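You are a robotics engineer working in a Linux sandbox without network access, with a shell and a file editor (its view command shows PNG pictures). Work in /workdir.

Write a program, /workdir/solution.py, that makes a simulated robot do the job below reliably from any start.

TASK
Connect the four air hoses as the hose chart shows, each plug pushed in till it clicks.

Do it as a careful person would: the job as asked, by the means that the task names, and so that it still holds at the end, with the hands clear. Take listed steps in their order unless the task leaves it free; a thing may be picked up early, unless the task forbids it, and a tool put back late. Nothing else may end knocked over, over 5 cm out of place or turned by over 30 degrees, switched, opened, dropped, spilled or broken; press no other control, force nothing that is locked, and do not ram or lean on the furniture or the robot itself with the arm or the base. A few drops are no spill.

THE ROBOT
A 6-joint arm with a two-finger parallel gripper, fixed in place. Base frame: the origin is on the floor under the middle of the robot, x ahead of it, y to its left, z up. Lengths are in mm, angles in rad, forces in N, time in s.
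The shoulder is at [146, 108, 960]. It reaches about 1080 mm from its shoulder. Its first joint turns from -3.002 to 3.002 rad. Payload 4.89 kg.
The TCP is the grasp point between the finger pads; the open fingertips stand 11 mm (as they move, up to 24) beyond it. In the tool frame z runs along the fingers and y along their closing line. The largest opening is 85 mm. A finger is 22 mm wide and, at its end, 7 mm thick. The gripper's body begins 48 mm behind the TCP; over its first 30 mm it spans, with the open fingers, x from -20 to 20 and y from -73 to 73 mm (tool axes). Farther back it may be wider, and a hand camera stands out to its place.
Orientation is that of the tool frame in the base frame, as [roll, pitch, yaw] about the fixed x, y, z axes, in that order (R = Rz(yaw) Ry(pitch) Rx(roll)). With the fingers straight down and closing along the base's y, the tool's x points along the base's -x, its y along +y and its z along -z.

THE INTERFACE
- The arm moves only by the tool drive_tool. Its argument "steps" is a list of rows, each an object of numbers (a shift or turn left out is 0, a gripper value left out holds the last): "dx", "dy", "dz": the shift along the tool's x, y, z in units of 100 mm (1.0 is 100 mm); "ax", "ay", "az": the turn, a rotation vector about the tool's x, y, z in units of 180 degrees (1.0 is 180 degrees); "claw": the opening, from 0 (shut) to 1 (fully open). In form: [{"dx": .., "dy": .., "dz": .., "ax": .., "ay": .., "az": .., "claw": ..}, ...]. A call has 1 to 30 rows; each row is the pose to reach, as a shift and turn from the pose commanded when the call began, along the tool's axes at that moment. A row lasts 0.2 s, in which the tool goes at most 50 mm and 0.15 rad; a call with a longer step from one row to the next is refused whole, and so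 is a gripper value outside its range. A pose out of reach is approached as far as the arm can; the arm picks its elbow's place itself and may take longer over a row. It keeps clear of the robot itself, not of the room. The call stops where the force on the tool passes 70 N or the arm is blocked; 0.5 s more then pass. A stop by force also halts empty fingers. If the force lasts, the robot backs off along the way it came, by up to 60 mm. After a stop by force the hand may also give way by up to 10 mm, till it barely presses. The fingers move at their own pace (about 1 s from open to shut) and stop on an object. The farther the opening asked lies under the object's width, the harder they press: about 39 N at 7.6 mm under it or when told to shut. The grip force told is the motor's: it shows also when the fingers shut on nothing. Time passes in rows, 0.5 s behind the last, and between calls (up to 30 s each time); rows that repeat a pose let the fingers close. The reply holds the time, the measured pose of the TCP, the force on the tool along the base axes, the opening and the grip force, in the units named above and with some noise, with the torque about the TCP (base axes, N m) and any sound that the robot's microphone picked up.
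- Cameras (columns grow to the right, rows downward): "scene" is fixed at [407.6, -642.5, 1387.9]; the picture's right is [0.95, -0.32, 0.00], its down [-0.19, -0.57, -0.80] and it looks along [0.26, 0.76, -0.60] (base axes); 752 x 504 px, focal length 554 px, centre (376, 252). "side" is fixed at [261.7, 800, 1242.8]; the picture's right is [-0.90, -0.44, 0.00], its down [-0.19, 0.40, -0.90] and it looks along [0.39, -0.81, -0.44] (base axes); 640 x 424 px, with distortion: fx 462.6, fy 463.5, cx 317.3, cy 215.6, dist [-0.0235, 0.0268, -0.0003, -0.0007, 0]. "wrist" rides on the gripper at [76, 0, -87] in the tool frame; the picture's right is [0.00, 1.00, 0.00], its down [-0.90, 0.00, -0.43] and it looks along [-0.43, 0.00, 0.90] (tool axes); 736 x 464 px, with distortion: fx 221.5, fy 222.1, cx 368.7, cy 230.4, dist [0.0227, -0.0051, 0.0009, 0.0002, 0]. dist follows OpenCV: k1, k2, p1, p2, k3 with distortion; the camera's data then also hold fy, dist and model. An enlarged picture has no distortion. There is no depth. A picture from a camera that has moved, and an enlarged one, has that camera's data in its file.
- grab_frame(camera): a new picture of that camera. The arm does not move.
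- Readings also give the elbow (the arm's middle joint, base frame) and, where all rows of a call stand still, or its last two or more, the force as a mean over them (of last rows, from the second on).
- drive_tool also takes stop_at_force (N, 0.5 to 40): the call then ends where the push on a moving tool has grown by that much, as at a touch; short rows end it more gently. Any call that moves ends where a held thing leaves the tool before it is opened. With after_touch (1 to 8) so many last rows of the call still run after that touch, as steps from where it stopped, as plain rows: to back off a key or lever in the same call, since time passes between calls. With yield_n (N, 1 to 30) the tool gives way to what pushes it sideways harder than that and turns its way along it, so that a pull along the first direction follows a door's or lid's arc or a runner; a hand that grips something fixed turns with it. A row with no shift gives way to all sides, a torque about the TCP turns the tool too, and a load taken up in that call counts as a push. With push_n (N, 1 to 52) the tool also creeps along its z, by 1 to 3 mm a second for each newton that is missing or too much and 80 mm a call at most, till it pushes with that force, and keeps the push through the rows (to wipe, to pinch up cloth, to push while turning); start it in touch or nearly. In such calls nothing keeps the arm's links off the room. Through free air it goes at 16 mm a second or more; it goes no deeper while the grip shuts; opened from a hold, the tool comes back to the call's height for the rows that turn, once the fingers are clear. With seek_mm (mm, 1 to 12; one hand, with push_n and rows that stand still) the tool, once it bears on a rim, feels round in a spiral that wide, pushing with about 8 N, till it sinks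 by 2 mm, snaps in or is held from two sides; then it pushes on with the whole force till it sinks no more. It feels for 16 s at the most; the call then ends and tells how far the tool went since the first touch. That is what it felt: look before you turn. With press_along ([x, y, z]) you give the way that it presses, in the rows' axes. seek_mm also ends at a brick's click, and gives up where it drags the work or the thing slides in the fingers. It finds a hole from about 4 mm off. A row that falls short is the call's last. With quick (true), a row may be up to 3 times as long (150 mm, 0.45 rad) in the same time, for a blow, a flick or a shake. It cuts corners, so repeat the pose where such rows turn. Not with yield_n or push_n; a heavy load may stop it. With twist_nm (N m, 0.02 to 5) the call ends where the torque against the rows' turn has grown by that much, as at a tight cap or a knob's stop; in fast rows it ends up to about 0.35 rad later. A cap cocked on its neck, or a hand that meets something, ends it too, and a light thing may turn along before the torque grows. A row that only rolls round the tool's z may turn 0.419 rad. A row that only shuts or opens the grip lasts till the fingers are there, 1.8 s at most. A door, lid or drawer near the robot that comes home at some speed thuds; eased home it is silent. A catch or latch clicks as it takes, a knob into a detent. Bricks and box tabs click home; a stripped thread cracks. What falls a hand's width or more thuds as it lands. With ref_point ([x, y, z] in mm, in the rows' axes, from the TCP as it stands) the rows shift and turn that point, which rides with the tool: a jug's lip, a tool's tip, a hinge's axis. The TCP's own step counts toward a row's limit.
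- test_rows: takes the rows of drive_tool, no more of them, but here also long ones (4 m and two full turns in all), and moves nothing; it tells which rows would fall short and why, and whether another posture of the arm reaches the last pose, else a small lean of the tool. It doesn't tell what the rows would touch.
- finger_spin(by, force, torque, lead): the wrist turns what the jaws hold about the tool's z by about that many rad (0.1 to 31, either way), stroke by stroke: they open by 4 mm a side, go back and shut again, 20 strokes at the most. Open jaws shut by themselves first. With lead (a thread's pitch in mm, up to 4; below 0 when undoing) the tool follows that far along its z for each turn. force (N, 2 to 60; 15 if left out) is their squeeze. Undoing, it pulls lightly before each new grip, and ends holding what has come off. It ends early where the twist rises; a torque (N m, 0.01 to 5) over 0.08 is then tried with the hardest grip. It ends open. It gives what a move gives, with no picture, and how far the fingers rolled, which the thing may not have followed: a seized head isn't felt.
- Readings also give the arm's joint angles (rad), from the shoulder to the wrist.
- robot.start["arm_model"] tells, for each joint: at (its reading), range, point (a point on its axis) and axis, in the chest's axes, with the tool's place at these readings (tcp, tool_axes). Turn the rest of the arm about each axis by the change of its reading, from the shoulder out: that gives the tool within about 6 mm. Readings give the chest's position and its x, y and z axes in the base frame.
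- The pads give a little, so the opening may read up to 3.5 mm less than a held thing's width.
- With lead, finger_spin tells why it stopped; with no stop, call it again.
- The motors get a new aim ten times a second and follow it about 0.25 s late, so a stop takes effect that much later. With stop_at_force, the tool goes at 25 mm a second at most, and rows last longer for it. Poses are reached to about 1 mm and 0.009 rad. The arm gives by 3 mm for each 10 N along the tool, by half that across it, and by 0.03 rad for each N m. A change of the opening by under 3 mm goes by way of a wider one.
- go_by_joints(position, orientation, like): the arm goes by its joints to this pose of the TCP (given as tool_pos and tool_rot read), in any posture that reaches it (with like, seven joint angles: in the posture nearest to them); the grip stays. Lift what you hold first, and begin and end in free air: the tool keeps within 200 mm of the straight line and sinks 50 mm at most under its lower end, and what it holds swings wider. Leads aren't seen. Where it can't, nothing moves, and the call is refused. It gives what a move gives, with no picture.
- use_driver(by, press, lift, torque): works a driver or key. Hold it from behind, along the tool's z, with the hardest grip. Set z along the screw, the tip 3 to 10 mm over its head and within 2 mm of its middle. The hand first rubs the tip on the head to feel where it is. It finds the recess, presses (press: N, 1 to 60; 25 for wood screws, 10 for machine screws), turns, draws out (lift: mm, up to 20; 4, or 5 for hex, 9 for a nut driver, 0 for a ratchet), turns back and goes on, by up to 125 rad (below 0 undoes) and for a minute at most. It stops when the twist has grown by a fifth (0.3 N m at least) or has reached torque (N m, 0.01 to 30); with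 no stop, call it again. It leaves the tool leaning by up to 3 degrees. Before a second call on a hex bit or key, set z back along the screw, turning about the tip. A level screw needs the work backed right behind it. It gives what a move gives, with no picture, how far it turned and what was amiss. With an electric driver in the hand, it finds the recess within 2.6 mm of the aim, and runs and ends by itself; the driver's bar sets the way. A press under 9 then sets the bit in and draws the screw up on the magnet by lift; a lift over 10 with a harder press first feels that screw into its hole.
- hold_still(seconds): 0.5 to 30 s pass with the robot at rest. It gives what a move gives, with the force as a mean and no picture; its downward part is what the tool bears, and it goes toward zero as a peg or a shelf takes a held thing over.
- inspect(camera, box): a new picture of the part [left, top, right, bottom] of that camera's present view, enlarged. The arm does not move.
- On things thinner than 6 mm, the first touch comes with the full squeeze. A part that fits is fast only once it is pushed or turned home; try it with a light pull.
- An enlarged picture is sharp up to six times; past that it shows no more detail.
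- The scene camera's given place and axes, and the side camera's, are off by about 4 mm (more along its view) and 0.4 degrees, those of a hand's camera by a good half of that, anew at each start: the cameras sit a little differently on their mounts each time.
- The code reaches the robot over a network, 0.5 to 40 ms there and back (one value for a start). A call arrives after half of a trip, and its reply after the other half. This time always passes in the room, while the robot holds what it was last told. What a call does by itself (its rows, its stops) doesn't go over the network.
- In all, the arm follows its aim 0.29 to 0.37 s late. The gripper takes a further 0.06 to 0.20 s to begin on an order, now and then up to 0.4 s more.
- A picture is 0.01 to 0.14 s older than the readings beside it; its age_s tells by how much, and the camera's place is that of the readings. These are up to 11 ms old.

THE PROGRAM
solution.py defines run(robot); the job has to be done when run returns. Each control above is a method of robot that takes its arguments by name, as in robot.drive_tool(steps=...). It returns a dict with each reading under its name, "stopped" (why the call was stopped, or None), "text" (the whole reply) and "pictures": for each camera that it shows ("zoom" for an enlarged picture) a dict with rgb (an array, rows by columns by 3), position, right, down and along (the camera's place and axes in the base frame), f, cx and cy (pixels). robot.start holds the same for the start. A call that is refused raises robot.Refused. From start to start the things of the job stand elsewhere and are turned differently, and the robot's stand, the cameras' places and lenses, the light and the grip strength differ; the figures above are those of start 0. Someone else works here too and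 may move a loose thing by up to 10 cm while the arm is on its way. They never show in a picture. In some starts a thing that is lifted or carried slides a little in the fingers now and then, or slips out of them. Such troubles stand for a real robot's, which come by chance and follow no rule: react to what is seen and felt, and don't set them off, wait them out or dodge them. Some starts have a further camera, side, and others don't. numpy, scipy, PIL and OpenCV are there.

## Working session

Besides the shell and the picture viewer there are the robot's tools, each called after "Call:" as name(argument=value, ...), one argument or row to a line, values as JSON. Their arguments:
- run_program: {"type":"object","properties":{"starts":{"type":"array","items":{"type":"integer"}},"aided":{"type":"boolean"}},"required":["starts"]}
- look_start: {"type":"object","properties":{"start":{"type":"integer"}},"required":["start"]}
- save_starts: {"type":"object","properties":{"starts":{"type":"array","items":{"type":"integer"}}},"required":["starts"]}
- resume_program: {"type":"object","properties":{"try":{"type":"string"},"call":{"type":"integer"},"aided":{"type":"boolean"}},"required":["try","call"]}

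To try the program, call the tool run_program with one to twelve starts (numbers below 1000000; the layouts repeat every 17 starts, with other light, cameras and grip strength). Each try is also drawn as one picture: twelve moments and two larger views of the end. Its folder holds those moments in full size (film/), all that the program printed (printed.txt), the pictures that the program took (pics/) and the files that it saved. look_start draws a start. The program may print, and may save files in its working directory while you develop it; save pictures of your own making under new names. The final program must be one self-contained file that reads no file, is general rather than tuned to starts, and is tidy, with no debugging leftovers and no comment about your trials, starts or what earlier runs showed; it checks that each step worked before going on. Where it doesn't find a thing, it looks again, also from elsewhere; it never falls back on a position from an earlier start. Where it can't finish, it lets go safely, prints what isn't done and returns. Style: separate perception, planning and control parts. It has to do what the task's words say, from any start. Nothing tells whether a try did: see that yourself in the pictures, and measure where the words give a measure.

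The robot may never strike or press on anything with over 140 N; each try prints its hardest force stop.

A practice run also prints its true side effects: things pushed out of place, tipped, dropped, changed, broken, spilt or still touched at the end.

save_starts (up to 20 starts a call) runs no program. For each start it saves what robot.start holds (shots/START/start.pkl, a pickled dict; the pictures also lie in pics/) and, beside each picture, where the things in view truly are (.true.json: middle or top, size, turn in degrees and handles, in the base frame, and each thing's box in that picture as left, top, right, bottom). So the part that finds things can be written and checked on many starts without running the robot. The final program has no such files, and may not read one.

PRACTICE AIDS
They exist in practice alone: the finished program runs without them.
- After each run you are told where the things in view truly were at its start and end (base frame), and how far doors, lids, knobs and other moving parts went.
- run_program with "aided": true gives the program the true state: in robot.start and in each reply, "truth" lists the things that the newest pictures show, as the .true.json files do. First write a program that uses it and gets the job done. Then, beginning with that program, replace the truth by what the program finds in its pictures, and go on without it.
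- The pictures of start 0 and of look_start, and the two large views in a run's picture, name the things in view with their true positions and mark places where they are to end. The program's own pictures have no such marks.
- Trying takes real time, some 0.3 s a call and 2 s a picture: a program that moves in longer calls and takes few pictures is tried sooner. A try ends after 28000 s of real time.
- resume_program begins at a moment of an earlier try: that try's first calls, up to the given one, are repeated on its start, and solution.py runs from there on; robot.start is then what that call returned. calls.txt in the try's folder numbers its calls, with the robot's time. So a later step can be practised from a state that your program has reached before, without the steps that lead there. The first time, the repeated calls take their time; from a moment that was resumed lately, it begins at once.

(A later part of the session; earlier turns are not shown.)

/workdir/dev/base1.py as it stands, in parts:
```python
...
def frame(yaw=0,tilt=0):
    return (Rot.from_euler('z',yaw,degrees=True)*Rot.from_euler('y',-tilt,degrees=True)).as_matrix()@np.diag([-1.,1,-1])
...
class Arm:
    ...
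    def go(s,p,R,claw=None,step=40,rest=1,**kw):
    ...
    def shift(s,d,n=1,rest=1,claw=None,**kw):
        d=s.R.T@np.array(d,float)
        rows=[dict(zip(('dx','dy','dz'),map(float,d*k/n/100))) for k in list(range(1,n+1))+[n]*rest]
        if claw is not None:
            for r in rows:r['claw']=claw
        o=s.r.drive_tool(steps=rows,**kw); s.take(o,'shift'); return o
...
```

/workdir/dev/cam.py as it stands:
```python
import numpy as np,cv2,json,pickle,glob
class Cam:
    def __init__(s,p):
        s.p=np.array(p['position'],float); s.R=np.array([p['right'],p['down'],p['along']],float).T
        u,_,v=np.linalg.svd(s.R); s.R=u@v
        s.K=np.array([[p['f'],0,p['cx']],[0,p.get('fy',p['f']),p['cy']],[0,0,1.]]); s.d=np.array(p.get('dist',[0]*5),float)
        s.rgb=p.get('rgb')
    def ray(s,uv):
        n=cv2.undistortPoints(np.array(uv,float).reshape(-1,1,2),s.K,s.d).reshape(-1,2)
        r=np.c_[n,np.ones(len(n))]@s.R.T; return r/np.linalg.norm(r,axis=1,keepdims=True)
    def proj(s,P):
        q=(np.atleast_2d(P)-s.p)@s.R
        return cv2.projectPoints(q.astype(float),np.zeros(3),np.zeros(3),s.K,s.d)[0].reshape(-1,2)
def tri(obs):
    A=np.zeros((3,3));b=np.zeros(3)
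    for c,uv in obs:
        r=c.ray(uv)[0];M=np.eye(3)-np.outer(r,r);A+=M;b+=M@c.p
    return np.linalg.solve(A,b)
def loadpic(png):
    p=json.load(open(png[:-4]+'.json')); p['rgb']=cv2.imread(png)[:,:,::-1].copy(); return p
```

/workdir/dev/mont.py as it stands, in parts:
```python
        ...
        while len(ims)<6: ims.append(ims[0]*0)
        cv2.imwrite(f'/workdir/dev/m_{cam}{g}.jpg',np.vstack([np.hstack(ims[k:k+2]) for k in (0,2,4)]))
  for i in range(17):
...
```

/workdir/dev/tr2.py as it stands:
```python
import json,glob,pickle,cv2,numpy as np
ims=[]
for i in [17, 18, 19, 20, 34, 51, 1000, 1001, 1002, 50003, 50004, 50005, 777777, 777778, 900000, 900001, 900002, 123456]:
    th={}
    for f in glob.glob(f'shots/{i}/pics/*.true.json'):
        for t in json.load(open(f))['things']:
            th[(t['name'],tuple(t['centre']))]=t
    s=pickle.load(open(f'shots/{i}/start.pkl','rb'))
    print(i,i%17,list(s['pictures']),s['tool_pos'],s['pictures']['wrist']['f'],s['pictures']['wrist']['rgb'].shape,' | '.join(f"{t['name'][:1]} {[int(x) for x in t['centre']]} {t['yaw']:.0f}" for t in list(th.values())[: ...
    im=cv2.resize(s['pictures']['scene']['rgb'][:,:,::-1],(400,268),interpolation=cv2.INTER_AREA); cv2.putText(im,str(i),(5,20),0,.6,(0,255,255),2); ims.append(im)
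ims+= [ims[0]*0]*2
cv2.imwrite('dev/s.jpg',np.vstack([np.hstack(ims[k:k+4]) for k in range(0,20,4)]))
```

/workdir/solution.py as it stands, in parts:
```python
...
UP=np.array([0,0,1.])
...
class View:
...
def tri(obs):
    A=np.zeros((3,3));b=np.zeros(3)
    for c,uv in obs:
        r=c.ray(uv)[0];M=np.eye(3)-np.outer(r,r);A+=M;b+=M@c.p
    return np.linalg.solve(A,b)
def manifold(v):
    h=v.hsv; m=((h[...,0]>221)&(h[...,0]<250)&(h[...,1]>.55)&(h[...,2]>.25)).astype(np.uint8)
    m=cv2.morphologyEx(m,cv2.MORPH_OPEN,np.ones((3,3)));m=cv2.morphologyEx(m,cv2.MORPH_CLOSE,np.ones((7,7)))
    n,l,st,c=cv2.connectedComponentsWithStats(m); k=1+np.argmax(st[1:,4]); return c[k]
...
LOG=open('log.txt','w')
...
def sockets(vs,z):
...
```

Call:
run_program(
  starts=[0,3,7,13],
  aided=true,
)

```text
start 0: the program ran to its end; ended at 179 s after 148 calls; force stops 0; side effects: none; picture: runs/008_start0/film.png
truly, at the start (base frame, mm): blue air hose middle [500.0, 274.0, 744.0]; blue hose plug middle [570.0, 382.0, 748.0], turned -61.0 degrees; blue hose plug middle [629.0, 277.0, 748.0], turned -61.0 degrees; yellow air hose middle [552.0, 86.0, 746.0]; yellow hose plug middle [674.0, 84.0, 748.0], turned -120.0 degrees; yellow hose plug middle [637.0, -8.0, 749.0], turned -111.0 degrees; red air hose middle [571.0, -29.0, 744.0]; red hose plug middle [687.0, 23.0, 748.0], turned -94.0 degrees; red hose plug middle [683.0, -97.0, 748.0], turned -94.0 degrees; green air hose middle [493.0, -182.0, 744.0]; green hose plug middle [613.0, -136.0, 748.0], turned -97.0 degrees; green hose plug middle [599.0, -255.0, 748.0], turned -97.0 degrees
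truly, at the end (base frame, mm): blue air hose middle [647.0, 248.0, 769.0]; blue hose plug middle [748.0, 365.0, 785.0], turned -90.0 degrees; blue hose plug middle [748.0, 130.0, 785.0], turned -90.0 degrees; yellow air hose middle [638.0, 165.0, 770.0]; yellow hose plug middle [748.0, 250.0, 785.0], turned -90.0 degrees; yellow hose plug middle [748.0, 80.0, 785.0], turned -90.0 degrees; red air hose middle [638.0, -55.0, 770.0]; red hose plug middle [748.0, 30.0, 785.0], turned -90.0 degrees; red hose plug middle [748.0, -140.0, 785.0], turned -90.0 degrees; green air hose middle [646.0, -138.0, 769.0]; green hose plug middle [746.0, -20.0, 785.0], turned -89.0 degrees; green hose plug middle [748.0, -254.0, 785.0], turned -91.0 degrees
[2, 3, 2, 2, 2, 2, 3, 3] y 3 snap [0.2 0.2 0.6]; y 1 snap [-0.1  0.4  0.5]; r 4 snap [-0.3  0.7  0.1]; r 6 snap [0.4 0.3 0.4]; b 0 snap [ 0.2  0.3 -0.9]; b 2 snap [0.3 0.1 0.4]; g 7 snap [ 0.3  0.1 -0.2]; g 5 None [-1.5  0.1  0.4];

start 3: the program ran to its end; ended at 201 s after 164 calls; force stops 0; side effects: none; picture: runs/008_start3/film.png
truly, at the start (base frame, mm): blue air hose middle [538.0, 379.0, 744.0]; blue hose plug middle [663.0, 411.0, 748.0], turned -104.0 degrees; blue hose plug middle [635.0, 294.0, 748.0], turned -104.0 degrees; yellow air hose middle [605.0, 135.0, 746.0]; yellow hose plug middle [725.0, 141.0, 748.0], turned -120.0 degrees; yellow hose plug middle [691.0, 31.0, 749.0], turned -116.0 degrees; red air hose middle [597.0, 26.0, 746.0]; red hose plug middle [717.0, 85.0, 748.0], turned -90.0 degrees; red hose plug middle [703.0, -28.0, 750.0], turned -84.0 degrees; green air hose middle [539.0, -89.0, 747.0]; green hose plug middle [665.0, -101.0, 749.0], turned -124.0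 degrees; green hose plug middle [605.0, -198.0, 748.0], turned -119.0 degrees
truly, at the end (base frame, mm): blue air hose middle [638.0, 394.0, 757.0]; blue hose plug middle [798.0, 415.0, 785.0], turned -90.0 degrees; blue hose plug middle [660.0, 261.0, 749.0], turned -137.0 degrees; yellow air hose middle [693.0, 223.0, 772.0]; yellow hose plug middle [797.0, 300.0, 784.0], turned -88.0 degrees; yellow hose plug middle [798.0, 130.0, 785.0], turned -90.0 degrees; red air hose middle [688.0, -5.0, 763.0]; red hose plug middle [798.0, 80.0, 785.0], turned -90.0 degrees; red hose plug middle [796.0, -89.0, 784.0], turned -91.0 degrees; green air hose middle [664.0, -126.0, 760.0]; green hose plug middle [727.0, 23.0, 749.0], turned -47.0 degrees; green hose plug middle [798.0, -204.0, 785.0], turned -90.0 degrees
[2, 3, 2, 2, 2, 2, 3, 3] y 3 snap [-1.5  0.2  0.8]; y 1 snap [-0.3  0.6  0.2]; r 4 snap [ 0.6  0.1 -0.7]; r 6 snap [-1.3  0.1  1.1]; b 0 snap [-0.1  0.4 -0.2]; badgrip blue 13.6; badgrip blue 11.3; g 7 snap [ 0.1 -0.1 -0.7]; badgrip green 32.9; g 5 None [-13.7   0.1  -0.4];

start 7: the program ran to its end; ended at 246 s after 212 calls; force stops 0; side effects: none; picture: runs/008_start7/film.png
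truly, at the start (base frame, mm): blue air hose middle [601.0, 335.0, 744.0]; blue hose plug middle [729.0, 321.0, 748.0], turned -124.0 degrees; blue hose plug middle [662.0, 221.0, 748.0], turned -124.0 degrees; yellow air hose middle [608.0, 16.0, 749.0]; yellow hose plug middle [677.0, 129.0, 749.0], turned -57.0 degrees; yellow hose plug middle [741.0, 9.0, 749.0], turned -68.0 degrees; red air hose middle [598.0, 19.0, 744.0]; red hose plug middle [719.0, 71.0, 748.0], turned -92.0 degrees; red hose plug middle [704.0, -42.0, 748.0], turned -89.0 degrees; green air hose middle [589.0, -136.0, 744.0]; green hose plug middle [710.0, -92.0, 748.0], turned -98.0 degrees; green hose plug middle [694.0, -211.0, 748.0], turned -98.0 degrees
truly, at the end (base frame, mm): blue air hose middle [697.0, 298.0, 768.0]; blue hose plug middle [798.0, 415.0, 785.0], turned -89.0 degrees; blue hose plug middle [798.0, 181.0, 785.0], turned -91.0 degrees; yellow air hose middle [688.0, 214.0, 769.0]; yellow hose plug middle [798.0, 300.0, 784.0], turned -89.0 degrees; yellow hose plug middle [798.0, 130.0, 785.0], turned -90.0 degrees; red air hose middle [687.0, -5.0, 772.0]; red hose plug middle [798.0, 80.0, 785.0], turned -90.0 degrees; red hose plug middle [797.0, -90.0, 785.0], turned -90.0 degrees; green air hose middle [696.0, -87.0, 771.0]; green hose plug middle [798.0, 30.0, 785.0], turned -89.0 degrees; green hose plug middle [798.0, -204.0, 785.0], turned -91.0 degrees
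[2, 3, 2, 2, 2, 3, 3, 3] y 3 None [-14.2   0.3  -1.6]; y 3 snap [-0.6 -0.2  0.7]; y 1 snap [-0.4 -0.   1. ]; r 4 snap [ 0.1  0.1 -0.4]; badgrip red 0.0; r 6 snap [-0.9 -0.3  0.4]; b 2 snap [-0.1 -0.1  0.3]; b 0 snap [-2.1 -0.3  0.5]; b 0 snap [-0.5 -0.2  0.5]; g 7 snap [-0.4 -0.   0.4]; g 5 snap [-3.5 -0.2 -1.4]; g 5 snap [0.2 0.1 1. ];

start 13: the program ran to its end; ended at 213 s after 170 calls; force stops 0; side effects: none; picture: runs/008_start13/film.png
truly, at the start (base frame, mm): blue air hose middle [575.0, 458.0, 744.0]; blue hose plug middle [679.0, 534.0, 748.0], turned -81.0 degrees; blue hose plug middle [697.0, 415.0, 748.0], turned -81.0 degrees; yellow air hose middle [592.0, 244.0, 746.0]; yellow hose plug middle [675.0, 352.0, 748.0], turned -65.0 degrees; yellow hose plug middle [722.0, 217.0, 748.0], turned -74.0 degrees; red air hose middle [589.0, 235.0, 744.0]; red hose plug middle [713.0, 259.0, 748.0], turned -106.0 degrees; red hose plug middle [686.0, 157.0, 748.0], turned -101.0 degrees; green air hose middle [539.0, -13.0, 744.0]; green hose plug middle [668.0, -20.0, 748.0], turned -121.0 degrees; green hose plug middle [607.0, -123.0, 748.0], turned -121.0 degrees
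truly, at the end (base frame, mm): blue air hose middle [667.0, 447.0, 756.0]; blue hose plug middle [798.0, 515.0, 785.0], turned -90.0 degrees; blue hose plug middle [743.0, 315.0, 749.0], turned -124.0 degrees; yellow air hose middle [693.0, 289.0, 789.0]; yellow hose plug middle [794.0, 399.0, 784.0], turned -88.0 degrees; yellow hose plug middle [798.0, 230.0, 785.0], turned -89.0 degrees; red air hose middle [692.0, 118.0, 779.0]; red hose plug middle [797.0, 181.0, 785.0], turned -92.0 degrees; red hose plug middle [796.0, 11.0, 785.0], turned -92.0 degrees; green air hose middle [666.0, -24.0, 756.0]; green hose plug middle [725.0, 129.0, 749.0], turned -43.0 degrees; green hose plug middle [798.0, -104.0, 785.0], turned -91.0 degrees
[2, 3, 2, 2, 2, 2, 3, 3] y 3 snap [ 0.3 -0.9  1.5]; y 1 snap [ 0.5 -0.3  0.6]; r 4 snap [ 0.7 -0.7  1.2]; r 6 snap [ 0.7 -1.1  1.4]; b 0 snap [ 1.  -0.7  1.1]; badgrip blue 0.0; b 2 None [4.4 0.3 0.2]; g 7 snap [ 0.7 -0.8  1.3]; badgrip green 0.0; g 5 None [-10.8   0.7  -0.2];
```

```bash
cd /workdir; cat > dev/tops.py <<'E'
import sys,glob
sys.path.insert(0,'/workdir/dev')
from cam import *
rows=[]
for run in sys.argv[1:]:
    fs=sorted(glob.glob(run+'/pics/*wrist.png'))[3:]
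    ims=[]
    cs=[Cam(loadpic(f)) for f in fs]; x0=np.median([c.p[0] for c in cs])+191; y0=cs[-1].p[1]
    for f,c in zip(fs,cs):
        X,Y=np.meshgrid(np.arange(x0+30,x0-330,-2.),np.arange(y0+410,y0-410,-2.),indexing='ij')
        uv=c.proj(np.c_[X.ravel(),Y.ravel(),np.full(X.size,755.)]).astype(np.float32).reshape(*X.shape,2)
        im=cv2.remap(c.rgb[...,::-1],uv[...,0],uv[...,1],cv2.INTER_LINEAR); cv2.putText(im,run.split('/')[-1]+' '+f.split('/')[-1][:3],(3,172),0,.4,(255,255,255),1); ims.append(im)
    while len(ims)%4: ims.append(ims[0]*0)
    rows+=[np.hstack(ims[k:k+4]) for k in range(0,len(ims),4)]
cv2.imwrite('/workdir/dev/s.jpg',np.vstack(rows))
E
python3 dev/tops.py runs/008_start3 runs/008_start7 runs/008_start13; ls runs/008_start3
```

```text
calls.txt
film
film.png
log.txt
pics
printed.txt
solution.py
```

View /workdir/dev/s.jpg

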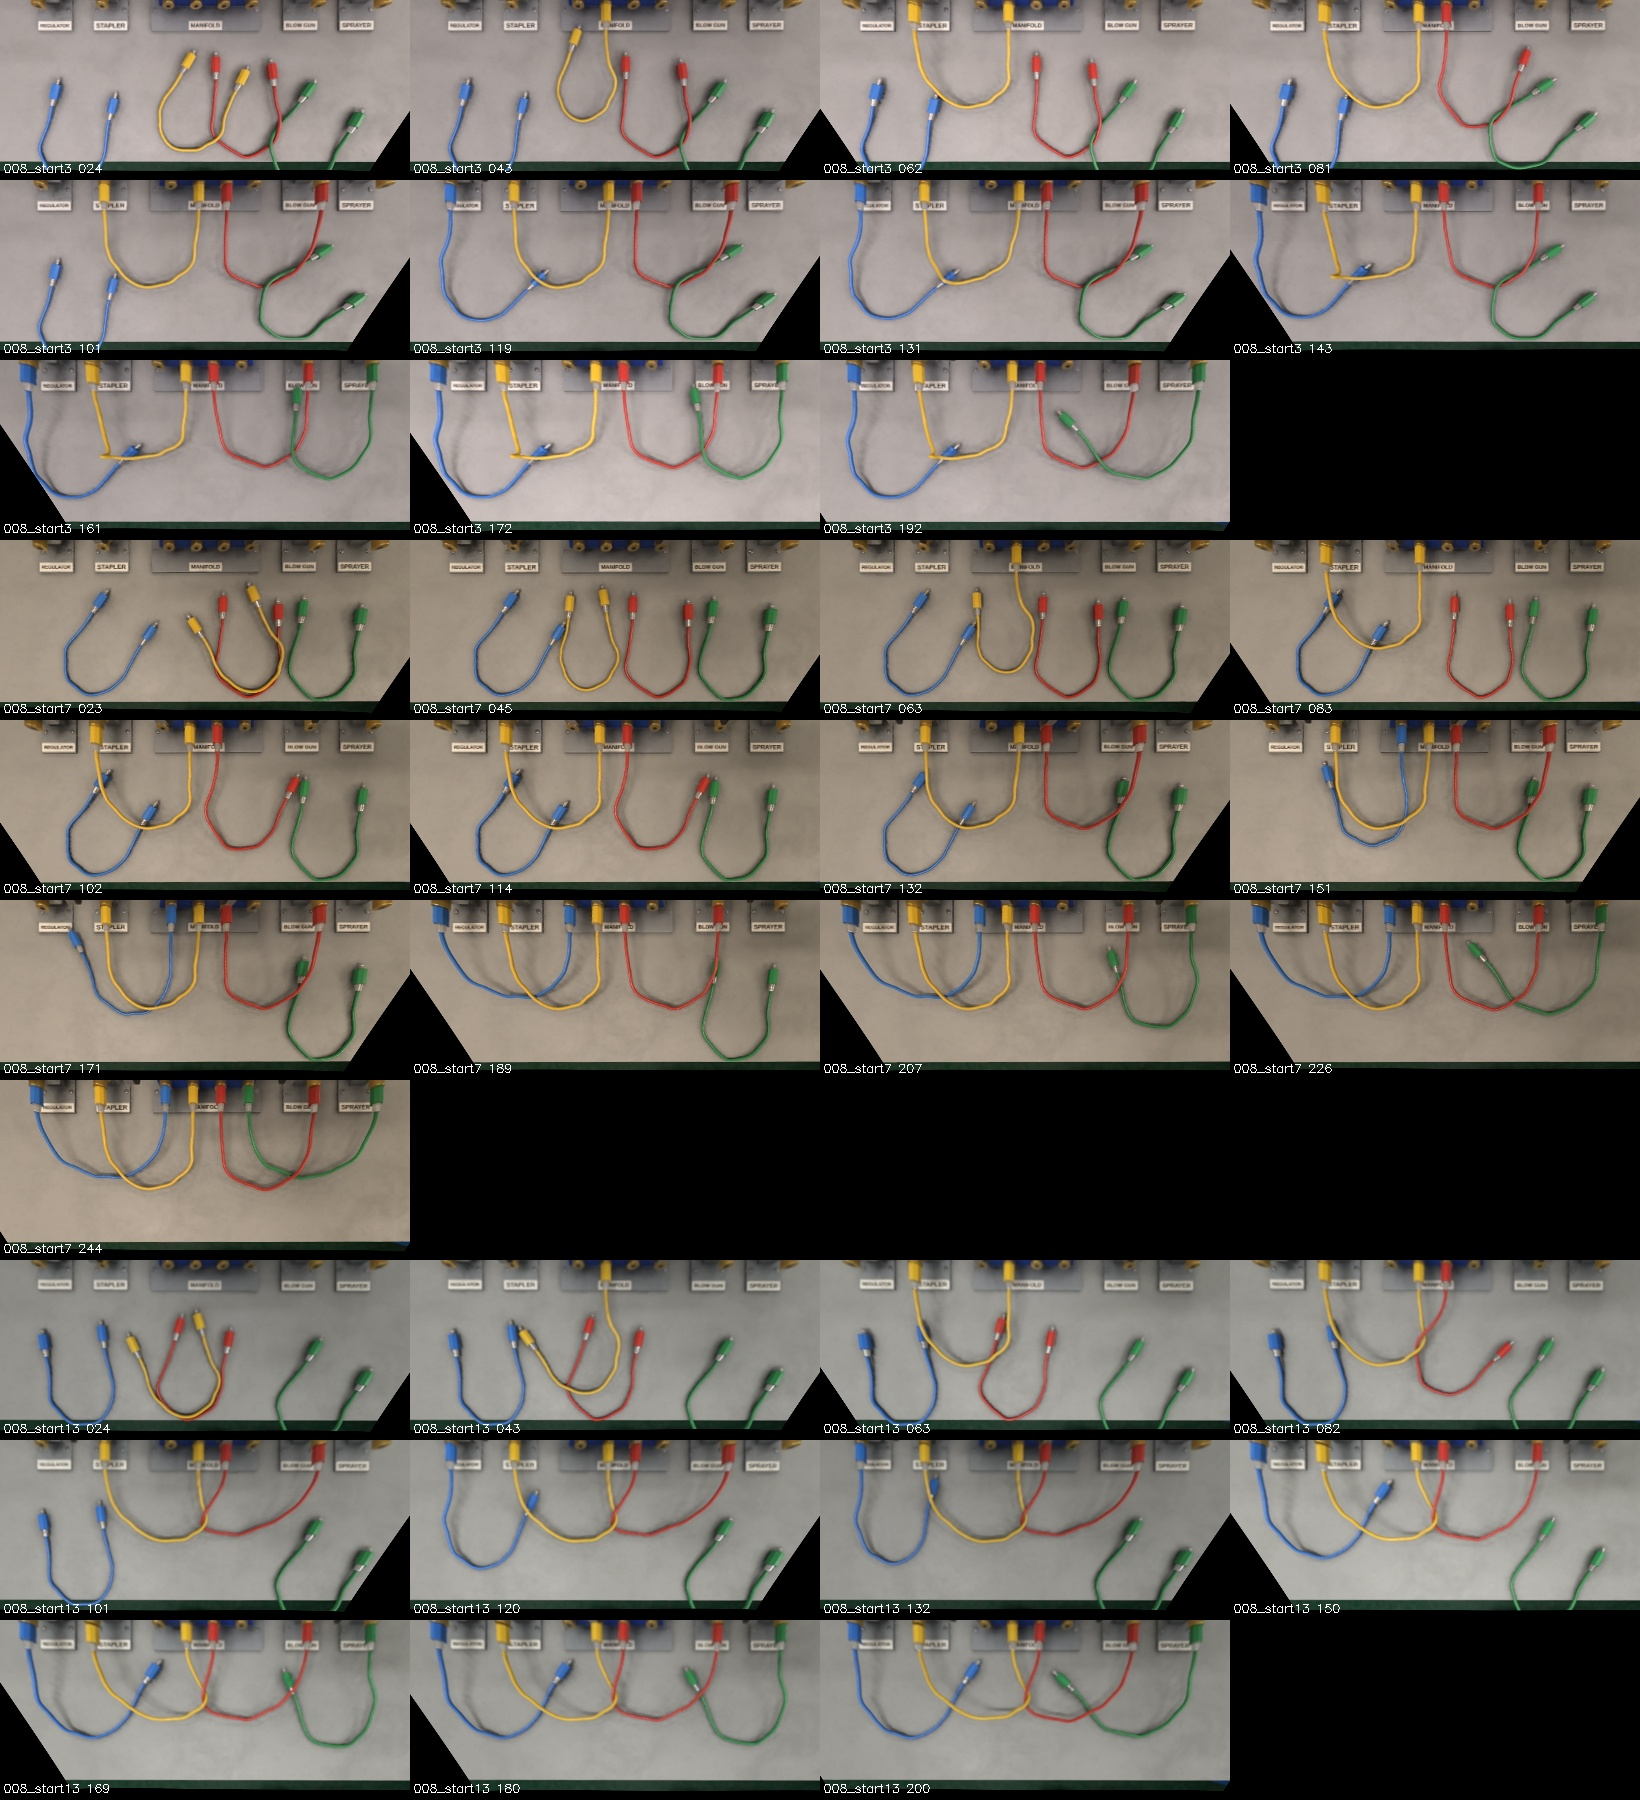

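```bash
cd /workdir; for s in 0 3 7 13; do echo S$s; grep -A1 -E "^inhand" runs/008_start$s/log.txt | grep -v "^--" | sed -e "s/'name': '//; s/ hose plug', 'centre'://; s/'size': \[17.0, 17.0, 58.0\], //; s/, 'foot_top_z.*}\]//; s/stopped in row \(.\).*got/STOP\1/" | paste - - | cut -c1-190; done; head -10 runs/008_start3/log.txt | tail -1;  for s in 0 3 7 13; do sed -n 10,11p runs/008_start$s/log.txt; done
```

```text
S0
inhand [{yellow [730.0, 81.0, 785.0], 'yaw': -90.0, 'tilt': 89 expect [730.3   80.47 785.5 ]	shift 38.2 [742.9  80.3 806.3] [-20.5, -0.5, 5.8] 16.7 None snap
inhand [{yellow [730.0, 250.0, 785.0], 'yaw': -91.0, 'tilt': 90 expect [729.88 250.04 785.58]	shift 57.0 [742.5 250.5 805.6] [-15.1, -0.1, 2.7] 16.6 None snap
inhand [{red [731.0, 30.0, 784.0], 'yaw': -90.0, 'tilt': 90 expect [730.29  29.72 784.29]	shift 76.0 [741.9  30.8 805.2] [-17.6, -5.3, 1.3] 16.8 None snap
inhand [{red [730.0, -140.0, 784.0], 'yaw': -90.0, 'tilt': 90 expect [ 729.78 -139.77  784.66]	shift 94.3 [ 741.  -139.6  806. ] [-16.4, -0.3, 4.3] 16.9 None snap
inhand [{blue [730.0, 366.0, 786.0], 'yaw': -90.0, 'tilt': 90 expect [729.74 365.78 786.52]	shift 114.8 [742.  365.4 802.5] [-21.5, -3.3, 2.0] 16.2 None snap
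inhand [{blue [730.0, 129.0, 785.0], 'yaw': -90.0, 'tilt': 90 expect [730.42 129.46 785.71]	shift 134.5 [742.8 130.3 806.1] [-17.1, -1.9, 2.8] 16.5 None snap
inhand [{green [730.0, -254.0, 786.0], 'yaw': -90.0, 'tilt': 90 expect [ 729.9  -253.79  786.  ]	shift 154.7 [ 742.4 -254.7  804.9] [-15.2, 0.7, 0.6] 16.3 None snap
inhand [{green [730.0, -21.0, 785.0], 'yaw': -90.0, 'tilt': 90 expect [729.62 -20.75 785.77]	shift 174.3 [739.8 -19.9 805.8] [-10.4, 3.4, -0.1] 16.7 None None
S3
inhand [{yellow [781.0, 131.0, 784.0], 'yaw': -90.0, 'tilt': 90 expect [781.2  130.81 784.58]	shift 39.6 [792.5 130.5 806.2] [-17.0, -2.2, 3.6] 16.5 None snap
inhand [{yellow [781.0, 301.0, 783.0], 'yaw': -91.0, 'tilt': 90 expect [780.81 300.52 784.52]	shift 58.5 [792.7 300.9 804.3] [-14.5, -4.7, 4.4] 16.8 None snap
inhand [{red [780.0, 80.0, 786.0], 'yaw': -90.0, 'tilt': 90 expect [780.17  80.2  785.56]	shift 78.1 [792.9  80.4 804.2] [-18.0, -0.8, 1.1] 16.5 None snap
inhand [{red [780.0, -91.0, 787.0], 'yaw': -90.0, 'tilt': 85 expect [780.31 -90.76 786.47]	shift 96.6 [791.4 -89.6 805.8] [-22.0, -0.3, 4.4] 16.6 None snap
inhand [{blue [780.0, 414.0, 785.0], 'yaw': -90.0, 'tilt': 90 expect [779.82 414.52 784.81]	shift 117.2 [793.8 415.6 803.9] [-18.3, -5.1, 0.9] 16.1 None snap
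inhand [{green [780.0, -205.0, 786.0], 'yaw': -91.0, 'tilt': 90 expect [ 780.35 -204.76  786.43]	shift 164.2 [ 793.1 -204.7  803.6] [-19.2, 2.7, 2.6] 16.6 None snap
inhand [{green [781.0, 29.0, 785.0], 'yaw': -90.0, 'tilt': 85 expect [780.92  29.45 786.16]	shift 194.5 [779.6  30.5 805.5] [-2.9, -0.9, -0.3] 16.3 STOP5 None
S7
inhand [{yellow [781.0, 129.0, 784.0], 'yaw': -90.0, 'tilt': 87 expect [781.36 129.53 784.29]	shift 37.2 [779.5 130.6 802.6] [-3.9, -0.9, -0.4] 16.3 STOP5 None
inhand [{yellow [781.0, 131.0, 785.0], 'yaw': -90.0, 'tilt': 90 expect [780.95 130.95 785.02]	shift 57.0 [793.1 130.1 805.1] [-19.6, -0.7, 2.9] 16.4 None snap
inhand [{yellow [780.0, 300.0, 785.0], 'yaw': -91.0, 'tilt': 89 expect [779.77 299.66 784.95]	shift 75.5 [793.4 300.4 804.4] [-17.8, -2.3, 5.4] 16.5 None snap
inhand [{red [779.0, 80.0, 786.0], 'yaw': -90.0, 'tilt': 90 expect [778.99  80.03 786.6 ]	shift 93.8 [791.7  80.5 804.2] [-16.6, -1.9, 3.0] 16.8 None snap
inhand [{red [781.0, -89.0, 784.0], 'yaw': -90.0, 'tilt': 90 expect [780.53 -89.04 784.96]	shift 123.5 [792.6 -89.7 811.8] [-19.1, 1.9, 3.7] 16.3 None snap
inhand [{blue [780.0, 180.0, 785.0], 'yaw': -90.0, 'tilt': 90 expect [780.17 180.05 784.8 ]	shift 142.7 [792.6 180.3 804.4] [-16.4, -1.3, 2.6] 16.5 None snap
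inhand [{blue [782.0, 416.0, 785.0], 'yaw': -90.0, 'tilt': 90 expect [780.89 415.64 785.1 ]	shift 160.6 [790.6 415.4 804.1] [-21.3, -2.4, 3.5] 16.6 None snap
inhand [{blue [781.0, 416.0, 785.0], 'yaw': -90.0, 'tilt': 90 expect [780.9  415.94 784.98]	shift 181.5 [793.4 415.5 804.7] [-19.3, -4.8, 2.6] 16.6 None snap
inhand [{green [781.0, -205.0, 785.0], 'yaw': -90.0, 'tilt': 90 expect [ 780.83 -204.61  785.5 ]	shift 201.9 [ 793.5 -204.5  805.1] [-21.4, 2.8, 3.1] 16.5 None snap
inhand [{green [784.0, 31.0, 785.0], 'yaw': -90.0, 'tilt': 96 expect [780.59  30.78 785.21]	shift 220.5 [790.2  30.3 806.2] [-0.4, -0.1, 3.2] 16.4 STOP8 snap
inhand [{green [780.0, 30.0, 785.0], 'yaw': -90.0, 'tilt': 90 expect [779.9   30.18 785.6 ]	shift 241.7 [793.8  30.6 806. ] [-17.5, -2.1, 3.5] 16.7 None snap
S13
inhand [{yellow [780.0, 232.0, 785.0], 'yaw': -90.0, 'tilt': 90 expect [779.43 231.72 784.9 ]	shift 40.6 [791.7 230.4 803.7] [-15.3, -2.4, 3.9] 16.9 None snap
inhand [{yellow [779.0, 401.0, 784.0], 'yaw': -90.0, 'tilt': 90 expect [778.86 400.85 784.3 ]	shift 60.6 [792.7 400.8 809.4] [-14.6, -4.5, 1.8] 16.3 None snap
inhand [{red [779.0, 181.0, 784.0], 'yaw': -90.0, 'tilt': 90 expect [779.33 180.74 784.58]	shift 80.1 [791.5 180.5 804.9] [-11.6, -2.2, 2.2] 16.7 None snap
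inhand [{red [778.0, 11.0, 783.0], 'yaw': -89.0, 'tilt': 90 expect [778.22  10.97 783.73]	shift 100.3 [792.7  10.3 804.3] [-13.7, 1.3, 5.9] 16.8 None snap
inhand [{blue [779.0, 516.0, 785.0], 'yaw': -90.0, 'tilt': 90 expect [779.72 515.76 784.9 ]	shift 121.0 [792.7 515.5 803.7] [-13.9, -6.3, 5.5] 16.6 None snap
inhand [] expect [779.75 280.62 785.19]	shift 153.8 [795.5 281.5 802.7] [0.7, 0.1, -0.1] 0.0 None None
inhand [{green [780.0, -104.0, 784.0], 'yaw': -91.0, 'tilt': 90 expect [ 780.02 -103.65  783.8 ]	shift 173.9 [ 794.2 -104.6  804.7] [-14.0, -2.3, 3.8] 16.6 None snap
inhand [{green [779.0, 131.0, 783.0], 'yaw': -90.0, 'tilt': 90 expect [778.48 131.53 784.27]	shift 206.2 [780.9 132.  804.3] [-0.4, 0.1, -0.7] 16.7 STOP6 None
go 20.8 [ 739.2 -189.4  849.3] [0.4, -0.4, 0.5] 85.0 None None
go 20.2 [ 696.6 -238.8  841.4] [0.5, 0.5, 0.4] 85.4 None None
[ 0.56 -0.15 -5.2   0.07  5.84  2.03] 0.4077342696716555
go 20.8 [ 739.2 -189.4  849.3] [0.4, -0.4, 0.5] 85.0 None None
[ 0.53 -0.1   1.66 -0.73  2.26  0.87] 0.5426965227821332
go 20.0 [ 741.5 -190.4  844.2] [-0.3, -0.1, 0.3] 85.6 None None
[ 2.03  0.53 -0.49 -5.39 -2.17  2.1 ] 0.6666486124714908
go 22.8 [744.8 -87.2 843.9] [0.4, 0.3, -0.7] 85.0 None None
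[ 0.49 -0.17 -0.32  0.54 -0.85 -3.91] 0.3411589160699524
```

```bash
cd /workdir; cat dev/base1.py | sed 's/        if tag: print.*/        pass/' > solution.py; cat >> solution.py <<'E'
def run(robot):
    a=Arm(robot); R=frame(0,12)
    t=np.array([723,365.1,802.6])
    a.go(t-[4,0,0],R); a.go(t,R)
    def pr(tag): print(tag,(a.p-t)[0].round(1),a.o['mean force'],a.o.get('heard') or '')
    a.shift([12,0,0],n=3,rest=2); pr('in')
    for k in range(16):
        a.shift([1,0,0],rest=3); pr('in')
        if a.o['force'][0]<-20: break
    for k in range(16):
        a.shift([-2,0,0],rest=3); pr('out')
        if a.o['force'][0]>38 or a.p[0]<t[0]+9: break
E
```

```text
(no output)
```

Call:
resume_program(
  try="003_start0",
  call=31,
  aided=true,
)

```text
start 0: the program ran to its end; ended at 70 s after 27 calls; force stops 0; side effects: blue hose a is still touched; picture: runs/009_start0/film.png
truly, at the start (base frame, mm): blue air hose middle [500.0, 274.0, 744.0]; blue hose plug middle [570.0, 382.0, 748.0], turned -61.0 degrees; blue hose plug middle [629.0, 277.0, 748.0], turned -61.0 degrees; yellow air hose middle [552.0, 86.0, 746.0]; yellow hose plug middle [674.0, 84.0, 748.0], turned -120.0 degrees; yellow hose plug middle [637.0, -8.0, 749.0], turned -111.0 degrees; red air hose middle [571.0, -29.0, 744.0]; red hose plug middle [687.0, 23.0, 748.0], turned -94.0 degrees; red hose plug middle [683.0, -97.0, 748.0], turned -94.0 degrees; green air hose middle [493.0, -182.0, 744.0]; green hose plug middle [613.0, -136.0, 748.0], turned -97.0 degrees; green hose plug middle [599.0, -255.0, 748.0], turned -97.0 degrees
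truly, at the end (base frame, mm): blue air hose middle [600.0, 322.0, 756.0]; blue hose plug middle [736.0, 365.0, 785.0], turned -90.0 degrees; blue hose plug middle [680.0, 220.0, 748.0], turned -111.0 degrees; yellow air hose middle [552.0, 86.0, 746.0]; yellow hose plug middle [674.0, 84.0, 748.0], turned -120.0 degrees; yellow hose plug middle [637.0, -8.0, 749.0], turned -111.0 degrees; red air hose middle [571.0, -29.0, 744.0]; red hose plug middle [687.0, 23.0, 748.0], turned -94.0 degrees; red hose plug middle [683.0, -97.0, 748.0], turned -94.0 degrees; green air hose middle [493.0, -182.0, 744.0]; green hose plug middle [613.0, -136.0, 748.0], turned -97.0 degrees; green hose plug middle [599.0, -255.0, 748.0], turned -97.0 degrees
in 10.3 [-4.1, 1.1, 0.82] 
in 12.2 [-3.61, 2.47, -0.91] 
in 13.2 [-4.31, 2.49, -1.11] 
in 13.2 [-4.01, 2.46, -1.26] 
in 14.1 [-6.71, 1.81, -1.33] 
in 14.5 [-7.99, 1.8, -0.96] 
in 14.6 [-8.39, 1.75, -1.04] 
in 15.2 [-10.35, 2.03, 0.59] 
in 16.2 [-12.9, 0.78, 0.09] 
in 17.6 [-10.55, 1.16, -0.62] 
in 18.8 [-10.09, 0.39, 1.29] snap
in 20.0 [-9.67, 0.44, 0.1] 
in 20.0 [-12.25, 0.22, 0.1] 
in 20.1 [-14.85, 0.53, 0.77] 
in 20.1 [-19.59, -1.53, 1.5] 
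in 20.2 [-22.56, -1.58, 2.01] 
out 20.1 [-15.22, 0.6, 0.39] 
out 20.0 [-8.0, 2.24, -0.47] 
out 20.0 [-2.58, 1.66, -3.07] 
out 19.9 [3.97, 3.02, -5.4] 
out 18.8 [9.97, 4.69, -6.19] 
out 18.5 [10.02, 4.52, -4.81] 
out 12.8 [3.89, 3.53, -2.6] 
out 11.6 [3.42, 2.0, -1.0] 
out 8.6 [0.53, 0.33, 0.0] pop
```

```bash
cd /workdir; cp solution.py dev/exp_latch.py; python3 - <<'E'
src=open('/workdir/runs/008_start0/solution.py').read()
head=src[:src.index('def run(robot):')]
body='''
import json
def run(robot):
    a=Arm(robot); REC=[]; n=[0]
    def look(box,tag):
        o=robot.inspect(camera='wrist',box=box); REC.append(dict(tag=tag,n=n[0],truth=o.get('truth',[]),p=list(a.p),R=a.R.tolist(),gap=a.o['finger_gap'])); n[0]+=1
        json.dump(REC,open('rec.json','w')); return o
    obs=[]
    for y in (-20,300):
        a.go([580,y,1000],frame(0,28)); v=View(look([0,0,736,464],'over')['pictures']['zoom']); obs.append((v,manifold(v)))
    M=tri(obs); vs=[]
    for dy,yaw,tilt,back,up in ((290,22,32,70,45),(255,-12,10,65,55),(105,18,32,80,45),(0,0,10,70,55),(-105,-18,32,80,45),(-255,12,10,65,55),(-290,-22,32,70,45)):
        a.go(M+[-35-back,dy,up],frame(yaw,tilt),rest=2); vs.append(View(look([178,90,558,300],'sock')['pictures']['zoom']))
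    S=sockets(vs,M[2]-15); assert len(S)==8
    chart=dict(blue=(2,0),yellow=(3,1),red=(4,6),green=(5,7)); T=12; C=S.mean(0); flip=[1]
    def scan():
        th={}; flip[0]*=-1
        for k,y in list(enumerate((-375,-225,-75,75,225,375)))[::flip[0]]:
            depth,tilt=((125,-7),(255,14))[k%2]; R=frame(0,tilt)
            a.go(C+[-depth,y,255]-R@[76,0,-87],R,claw=1,step=48,rest=1)
            for t in look([138,0,598,290],'scan').get('truth',[]):
                if 'plug' in t['name']: th[tuple(t['centre'])]=t
        return list(th.values())
    def loose(th,col):
        return sorted([t for t in th if t['name']==col+' hose plug' and np.linalg.norm(S-[15,0,0]-t['centre'],axis=1).min()>10],key=lambda t:-t['centre'][1])
    def grab(t):
        c=np.array(t['centre']); yaw=(t['yaw']+90+180)%360-180; u=np.array([np.cos(np.radians(yaw)),np.sin(np.radians(yaw)),0]); R=frame(yaw,T)
        g=c-5.5*u+19.5*UP
        a.go(g+[0,0,70],R,claw=0.33); look([288,150,448,250],'hover')
        a.go(g+[0,0,20],R); a.go(g,R,step=5,stop_at_force=6)
        a.shift([0,0,0],rest=0,claw=0.)
        look([306,226,430,304],'grip'); off=a.R.T@(c+.5*UP-a.p); off[1]=0
        gap=a.o['finger_gap']
        if not 15<gap<18.5: print('badgrip',t['name'][0],gap,end='; '); a.shift([0,0,0],rest=0,claw=.33); a.shift([0,0,60],n=2); return None
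        return off
    def park(t,y):
        off=grab(t)
        if off is None: return
        R0=frame(0,T); g=np.array([C[0]-135,C[1]+y,749.5])-R0@off
        a.shift([0,0,22]); a.go(g+[0,0,22],R0,step=20); a.go(g,R0,step=8); a.shift([0,0,0],rest=0,claw=.33); a.shift([0,0,60],n=2); print('park',t['name'][0],y,end='; ')
    th=scan()
    for col,sg,lim,y0 in (('blue',1,235,260),('green',-1,235,260),('red',-1,10,40)):
        for it in range(3):
            ps=loose(th,col)[::-sg]
            if len(ps)<2: break
            yi,yo=[sg*(t['centre'][1]-C[1]) for t in ps]
            if yi>=lim: break
            if yo<y0+80: park(ps[1],sg*(y0+135))
            else: park(ps[0],sg*y0)
            th=scan()
    for col in ('yellow','red','blue','green'):
        todo=list(chart[col])
        for attempt in range(3):
            if not todo: break
            ps=loose(th,col)
            if not ps: print('none',col); break
            k=todo[0]; t=ps[-1] if col in('blue','yellow') else ps[0]
            LOG.write(f'== {col} {k} {t}\\n')
            off=grab(t)
            if off is not None:
                R0=frame(0,T); seat=S[k]-[15,0,0]-R0@off; up=28 if col in('blue','green') else 5
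                a.go([*a.p[:2],seat[2]+up],a.R,step=20)
                a.go(seat+[-55,0,up],R0,step=20); a.go(seat+[-50,0,0],R0,step=20); look([306,226,430,304],'hand')
                a.go(seat+[-19,0,0],R0,step=15); look([306,226,430,304],'near')
                a.shift(seat+[10,0,0]-a.p,n=14,rest=2,stop_at_force=22)
                ok=a.p[0]>seat[0]-6
                print(col[0],k,a.o.get('heard'),'' if ok else np.round(a.p-seat,1),end='; ')
                if not ok: a.shift([-60,0,0],n=2); a.shift([0,0,-32],n=2)
                else: todo.remove(k); look([306,226,430,304],'seat')
                a.shift([0,0,0],rest=0,claw=.33); a.shift([-8,0,60],n=2)
            th=scan()
    for k in range(8):
        a.go(S[k]+[5,0,140],frame(0,0),claw=1); look([288,130,448,230],'final')
'''
open('/workdir/solution.py','w').write(head+body)
E
```

```text
(no output)
```

Call:
run_program(
  starts=[2,7,13,8,4,11],
  aided=true,
)

```text
start 2: the program crashed; ended at 22 s after 18 calls; force stops 0; side effects: none; picture: runs/010_start2/film.png
truly, at the start (base frame, mm): blue air hose middle [424.0, 403.0, 746.0]; blue hose plug middle [541.0, 461.0, 748.0], turned -91.0 degrees; blue hose plug middle [535.0, 326.0, 749.0], turned -99.0 degrees; yellow air hose middle [502.0, 334.0, 744.0]; yellow hose plug middle [617.0, 392.0, 748.0], turned -92.0 degrees; yellow hose plug middle [614.0, 272.0, 748.0], turned -90.0 degrees; red air hose middle [477.0, 82.0, 744.0]; red hose plug middle [537.0, 196.0, 748.0], turned -56.0 degrees; red hose plug middle [605.0, 97.0, 748.0], turned -56.0 degrees; green air hose middle [499.0, -62.0, 744.0]; green hose plug middle [624.0, -34.0, 748.0], turned -105.0 degrees; green hose plug middle [593.0, -150.0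, 748.0], turned -105.0 degrees
truly, at the end (base frame, mm): blue air hose middle [424.0, 403.0, 746.0]; blue hose plug middle [541.0, 461.0, 748.0], turned -91.0 degrees; blue hose plug middle [535.0, 326.0, 749.0], turned -99.0 degrees; yellow air hose middle [502.0, 334.0, 744.0]; yellow hose plug middle [617.0, 392.0, 748.0], turned -92.0 degrees; yellow hose plug middle [614.0, 272.0, 748.0], turned -90.0 degrees; red air hose middle [477.0, 82.0, 744.0]; red hose plug middle [537.0, 196.0, 748.0], turned -56.0 degrees; red hose plug middle [605.0, 97.0, 748.0], turned -56.0 degrees; green air hose middle [499.0, -62.0, 744.0]; green hose plug middle [624.0, -34.0, 748.0], turned -105.0 degrees; green hose plug middle [593.0, -150.0, 748.0], turned -105.0 degrees
[2, 3, 2, 2, 2, 1, 3, 3] Traceback (most recent call last):
  File "<frozen runpy>", line 203, in _run_module_as_main
  File "<frozen runpy>", line 88, in _run_code
  File "solution.py", line 107, in run
    S=sockets(vs,M[2]-15); assert len(S)==8
                                  ^^^^^^^^^
AssertionError

start 7: the program ran to its end; ended at 403 s after 362 calls; force stops 0; side effects: none; picture: runs/010_start7/film.png
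truly, at the start (base frame, mm): blue air hose middle [601.0, 335.0, 744.0]; blue hose plug middle [729.0, 321.0, 748.0], turned -124.0 degrees; blue hose plug middle [662.0, 221.0, 748.0], turned -124.0 degrees; yellow air hose middle [608.0, 16.0, 749.0]; yellow hose plug middle [677.0, 129.0, 749.0], turned -57.0 degrees; yellow hose plug middle [741.0, 9.0, 749.0], turned -68.0 degrees; red air hose middle [598.0, 19.0, 744.0]; red hose plug middle [719.0, 71.0, 748.0], turned -92.0 degrees; red hose plug middle [704.0, -42.0, 748.0], turned -89.0 degrees; green air hose middle [589.0, -136.0, 744.0]; green hose plug middle [710.0, -92.0, 748.0], turned -98.0 degrees; green hose plug middle [694.0, -211.0, 748.0], turned -98.0 degrees
truly, at the end (base frame, mm): blue air hose middle [696.0, 298.0, 772.0]; blue hose plug middle [798.0, 415.0, 785.0], turned -90.0 degrees; blue hose plug middle [798.0, 181.0, 785.0], turned -91.0 degrees; yellow air hose middle [688.0, 215.0, 767.0]; yellow hose plug middle [798.0, 300.0, 785.0], turned -90.0 degrees; yellow hose plug middle [798.0, 130.0, 785.0], turned -90.0 degrees; red air hose middle [689.0, -5.0, 767.0]; red hose plug middle [798.0, 80.0, 785.0], turned -90.0 degrees; red hose plug middle [798.0, -90.0, 785.0], turned -90.0 degrees; green air hose middle [696.0, -87.0, 772.0]; green hose plug middle [798.0, 30.0, 785.0], turned -89.0 degrees; green hose plug middle [798.0, -204.0, 785.0], turned -91.0 degrees
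[2, 3, 2, 2, 2, 3, 3, 3] park b 395; park b 260; park g -395; park g -260; y 3 snap ; y 1 snap ; r 4 snap ; r 6 snap ; b 2 snap ; b 0 snap ; g 5 snap ; g 7 snap ;

start 13: the program ran to its end; ended at 494 s after 429 calls; force stops 0; side effects: none; picture: runs/010_start13/film.png
truly, at the start (base frame, mm): blue air hose middle [575.0, 458.0, 744.0]; blue hose plug middle [679.0, 534.0, 748.0], turned -81.0 degrees; blue hose plug middle [697.0, 415.0, 748.0], turned -81.0 degrees; yellow air hose middle [592.0, 244.0, 746.0]; yellow hose plug middle [675.0, 352.0, 748.0], turned -65.0 degrees; yellow hose plug middle [722.0, 217.0, 748.0], turned -74.0 degrees; red air hose middle [589.0, 235.0, 744.0]; red hose plug middle [713.0, 259.0, 748.0], turned -106.0 degrees; red hose plug middle [686.0, 157.0, 748.0], turned -101.0 degrees; green air hose middle [539.0, -13.0, 744.0]; green hose plug middle [668.0, -20.0, 748.0], turned -121.0 degrees; green hose plug middle [607.0, -123.0, 748.0], turned -121.0 degrees
truly, at the end (base frame, mm): blue air hose middle [697.0, 398.0, 770.0]; blue hose plug middle [798.0, 515.0, 785.0], turned -90.0 degrees; blue hose plug middle [798.0, 280.0, 785.0], turned -90.0 degrees; yellow air hose middle [612.0, 177.0, 746.0]; yellow hose plug middle [639.0, 314.0, 748.0], turned -36.0 degrees; yellow hose plug middle [730.0, 214.0, 748.0], turned -39.0 degrees; red air hose middle [690.0, 98.0, 763.0]; red hose plug middle [798.0, 180.0, 785.0], turned -90.0 degrees; red hose plug middle [798.0, 10.0, 785.0], turned -90.0 degrees; green air hose middle [697.0, 13.0, 770.0]; green hose plug middle [798.0, 130.0, 785.0], turned -90.0 degrees; green hose plug middle [798.0, -105.0, 785.0], turned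 -90.0 degrees
[2, 3, 2, 2, 2, 2, 3, 3] park b 395; park b 260; park g -395; park g -260; park r -175; badgrip r 0.0; badgrip r 0.0; badgrip y 0.0; badgrip y 0.1; badgrip y 0.3; r 4 snap ; r 6 snap ; b 2 snap ; b 0 snap ; g 5 snap ; g 7 snap ;

start 8: the program ran to its end; ended at 346 s after 291 calls; force stops 0; side effects: none; picture: runs/010_start8/film.png
truly, at the start (base frame, mm): blue air hose middle [573.0, 413.0, 744.0]; blue hose plug middle [659.0, 509.0, 748.0], turned -70.0 degrees; blue hose plug middle [701.0, 396.0, 748.0], turned -70.0 degrees; yellow air hose middle [515.0, 251.0, 744.0]; yellow hose plug middle [638.0, 288.0, 748.0], turned -101.0 degrees; yellow hose plug middle [615.0, 171.0, 748.0], turned -101.0 degrees; red air hose middle [532.0, 92.0, 744.0]; red hose plug middle [659.0, 115.0, 748.0], turned -108.0 degrees; red hose plug middle [623.0, 1.0, 748.0], turned -107.0 degrees; green air hose middle [558.0, -131.0, 744.0]; green hose plug middle [685.0, -114.0, 748.0], turned -110.0 degrees; green hose plug middle [644.0, -227.0, 748.0], turned -110.0 degrees
truly, at the end (base frame, mm): blue air hose middle [623.0, 284.0, 757.0]; blue hose plug middle [723.0, 362.0, 749.0], turned -82.0 degrees; blue hose plug middle [748.0, 230.0, 785.0], turned -90.0 degrees; yellow air hose middle [637.0, 263.0, 765.0]; yellow hose plug middle [745.0, 349.0, 784.0], turned -89.0 degrees; yellow hose plug middle [748.0, 180.0, 785.0], turned -91.0 degrees; red air hose middle [639.0, 45.0, 767.0]; red hose plug middle [748.0, 130.0, 785.0], turned -90.0 degrees; red hose plug middle [748.0, -40.0, 785.0], turned -90.0 degrees; green air hose middle [646.0, -37.0, 772.0]; green hose plug middle [748.0, 80.0, 785.0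], turned -90.0 degrees; green hose plug middle [748.0, -155.0, 785.0], turned -90.0 degrees
[3, 3, 2, 2, 2, 2, 3, 3] y 3 snap ; y 1 snap ; r 4 snap ; r 6 snap ; b 2 snap ; b 0 None [-12.4   0.8   1.1]; badgrip b 34.5; g 5 snap ; g 7 snap ;

start 4: the program ran to its end; ended at 398 s after 345 calls; force stops 0; side effects: none; picture: runs/010_start4/film.png
truly, at the start (base frame, mm): blue air hose middle [525.0, 383.0, 744.0]; blue hose plug middle [649.0, 419.0, 748.0], turned -102.0 degrees; blue hose plug middle [625.0, 301.0, 748.0], turned -102.0 degrees; yellow air hose middle [505.0, 172.0, 746.0]; yellow hose plug middle [641.0, 181.0, 748.0], turned -113.0 degrees; yellow hose plug middle [565.0, 50.0, 749.0], turned -128.0 degrees; red air hose middle [563.0, 77.0, 744.0]; red hose plug middle [685.0, 111.0, 748.0], turned -103.0 degrees; red hose plug middle [663.0, -8.0, 748.0], turned -103.0 degrees; green air hose middle [538.0, -269.0, 744.0]; green hose plug middle [646.0, -199.0, 748.0], turned -85.0 degrees; green hose plug middle [657.0, -319.0, 748.0], turned -85.0 degrees
truly, at the end (base frame, mm): blue air hose middle [646.0, 248.0, 772.0]; blue hose plug middle [748.0, 365.0, 785.0], turned -90.0 degrees; blue hose plug middle [748.0, 131.0, 785.0], turned -91.0 degrees; yellow air hose middle [639.0, 165.0, 767.0]; yellow hose plug middle [748.0, 250.0, 785.0], turned -90.0 degrees; yellow hose plug middle [748.0, 80.0, 785.0], turned -90.0 degrees; red air hose middle [639.0, -55.0, 766.0]; red hose plug middle [748.0, 30.0, 785.0], turned -90.0 degrees; red hose plug middle [748.0, -140.0, 785.0], turned -90.0 degrees; green air hose middle [646.0, -137.0, 772.0]; green hose plug middle [748.0, -20.0, 785.0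], turned -90.0 degrees; green hose plug middle [748.0, -254.0, 785.0], turned -91.0 degrees
[2, 3, 2, 2, 2, 2, 3, 3] park r -175; park r -40; y 3 None [-12.3   1.5  -0.8]; y 3 snap ; y 1 snap ; r 4 snap ; r 6 snap ; b 2 snap ; b 0 snap ; g 5 snap ; g 7 snap ;

start 11: the program ran to its end; ended at 480 s after 422 calls; force stops 0; side effects: none; picture: runs/010_start11/film.png
truly, at the start (base frame, mm): blue air hose middle [675.0, 442.0, 744.0]; blue hose plug middle [803.0, 439.0, 748.0], turned -119.0 degrees; blue hose plug middle [745.0, 334.0, 748.0], turned -119.0 degrees; yellow air hose middle [647.0, 132.0, 746.0]; yellow hose plug middle [748.0, 219.0, 748.0], turned -74.0 degrees; yellow hose plug middle [764.0, 109.0, 748.0], turned -71.0 degrees; red air hose middle [655.0, 13.0, 746.0]; red hose plug middle [773.0, 56.0, 749.0], turned -100.0 degrees; red hose plug middle [764.0, -59.0, 748.0], turned -97.0 degrees; green air hose middle [604.0, -263.0, 744.0]; green hose plug middle [658.0, -146.0, 748.0], turned -52.0 degrees; green hose plug middle [731.0, -241.0, 748.0], turned -52.0 degrees
truly, at the end (base frame, mm): blue air hose middle [746.0, 247.0, 769.0]; blue hose plug middle [848.0, 365.0, 784.0], turned -89.0 degrees; blue hose plug middle [848.0, 131.0, 785.0], turned -90.0 degrees; yellow air hose middle [740.0, 157.0, 756.0]; yellow hose plug middle [856.0, 227.0, 752.0], turned -87.0 degrees; yellow hose plug middle [848.0, 81.0, 785.0], turned -92.0 degrees; red air hose middle [680.0, 114.0, 751.0]; red hose plug middle [746.0, 2.0, 752.0], turned -161.0 degrees; red hose plug middle [655.0, 5.0, 748.0], turned -161.0 degrees; green air hose middle [746.0, -137.0, 771.0]; green hose plug middle [848.0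, -20.0, 785.0], turned -90.0 degrees; green hose plug middle [848.0, -254.0, 785.0], turned -91.0 degrees
[2, 3, 2, 2, 2, 2, 3, 3] park g -395; park g -260; park r -175; park r -40; y 3 None [-12.4  -0.4  -1.7]; y 3 snap ; y 1 snap ; r 4 None [-13.1  -0.8  -1.1]; r 4 None [-13.8   0.6  -0.9]; r 4 None [-14.5   0.8   0.2]; b 2 snap ; b 0 snap ; g 5 snap ; g 7 snap ;
```

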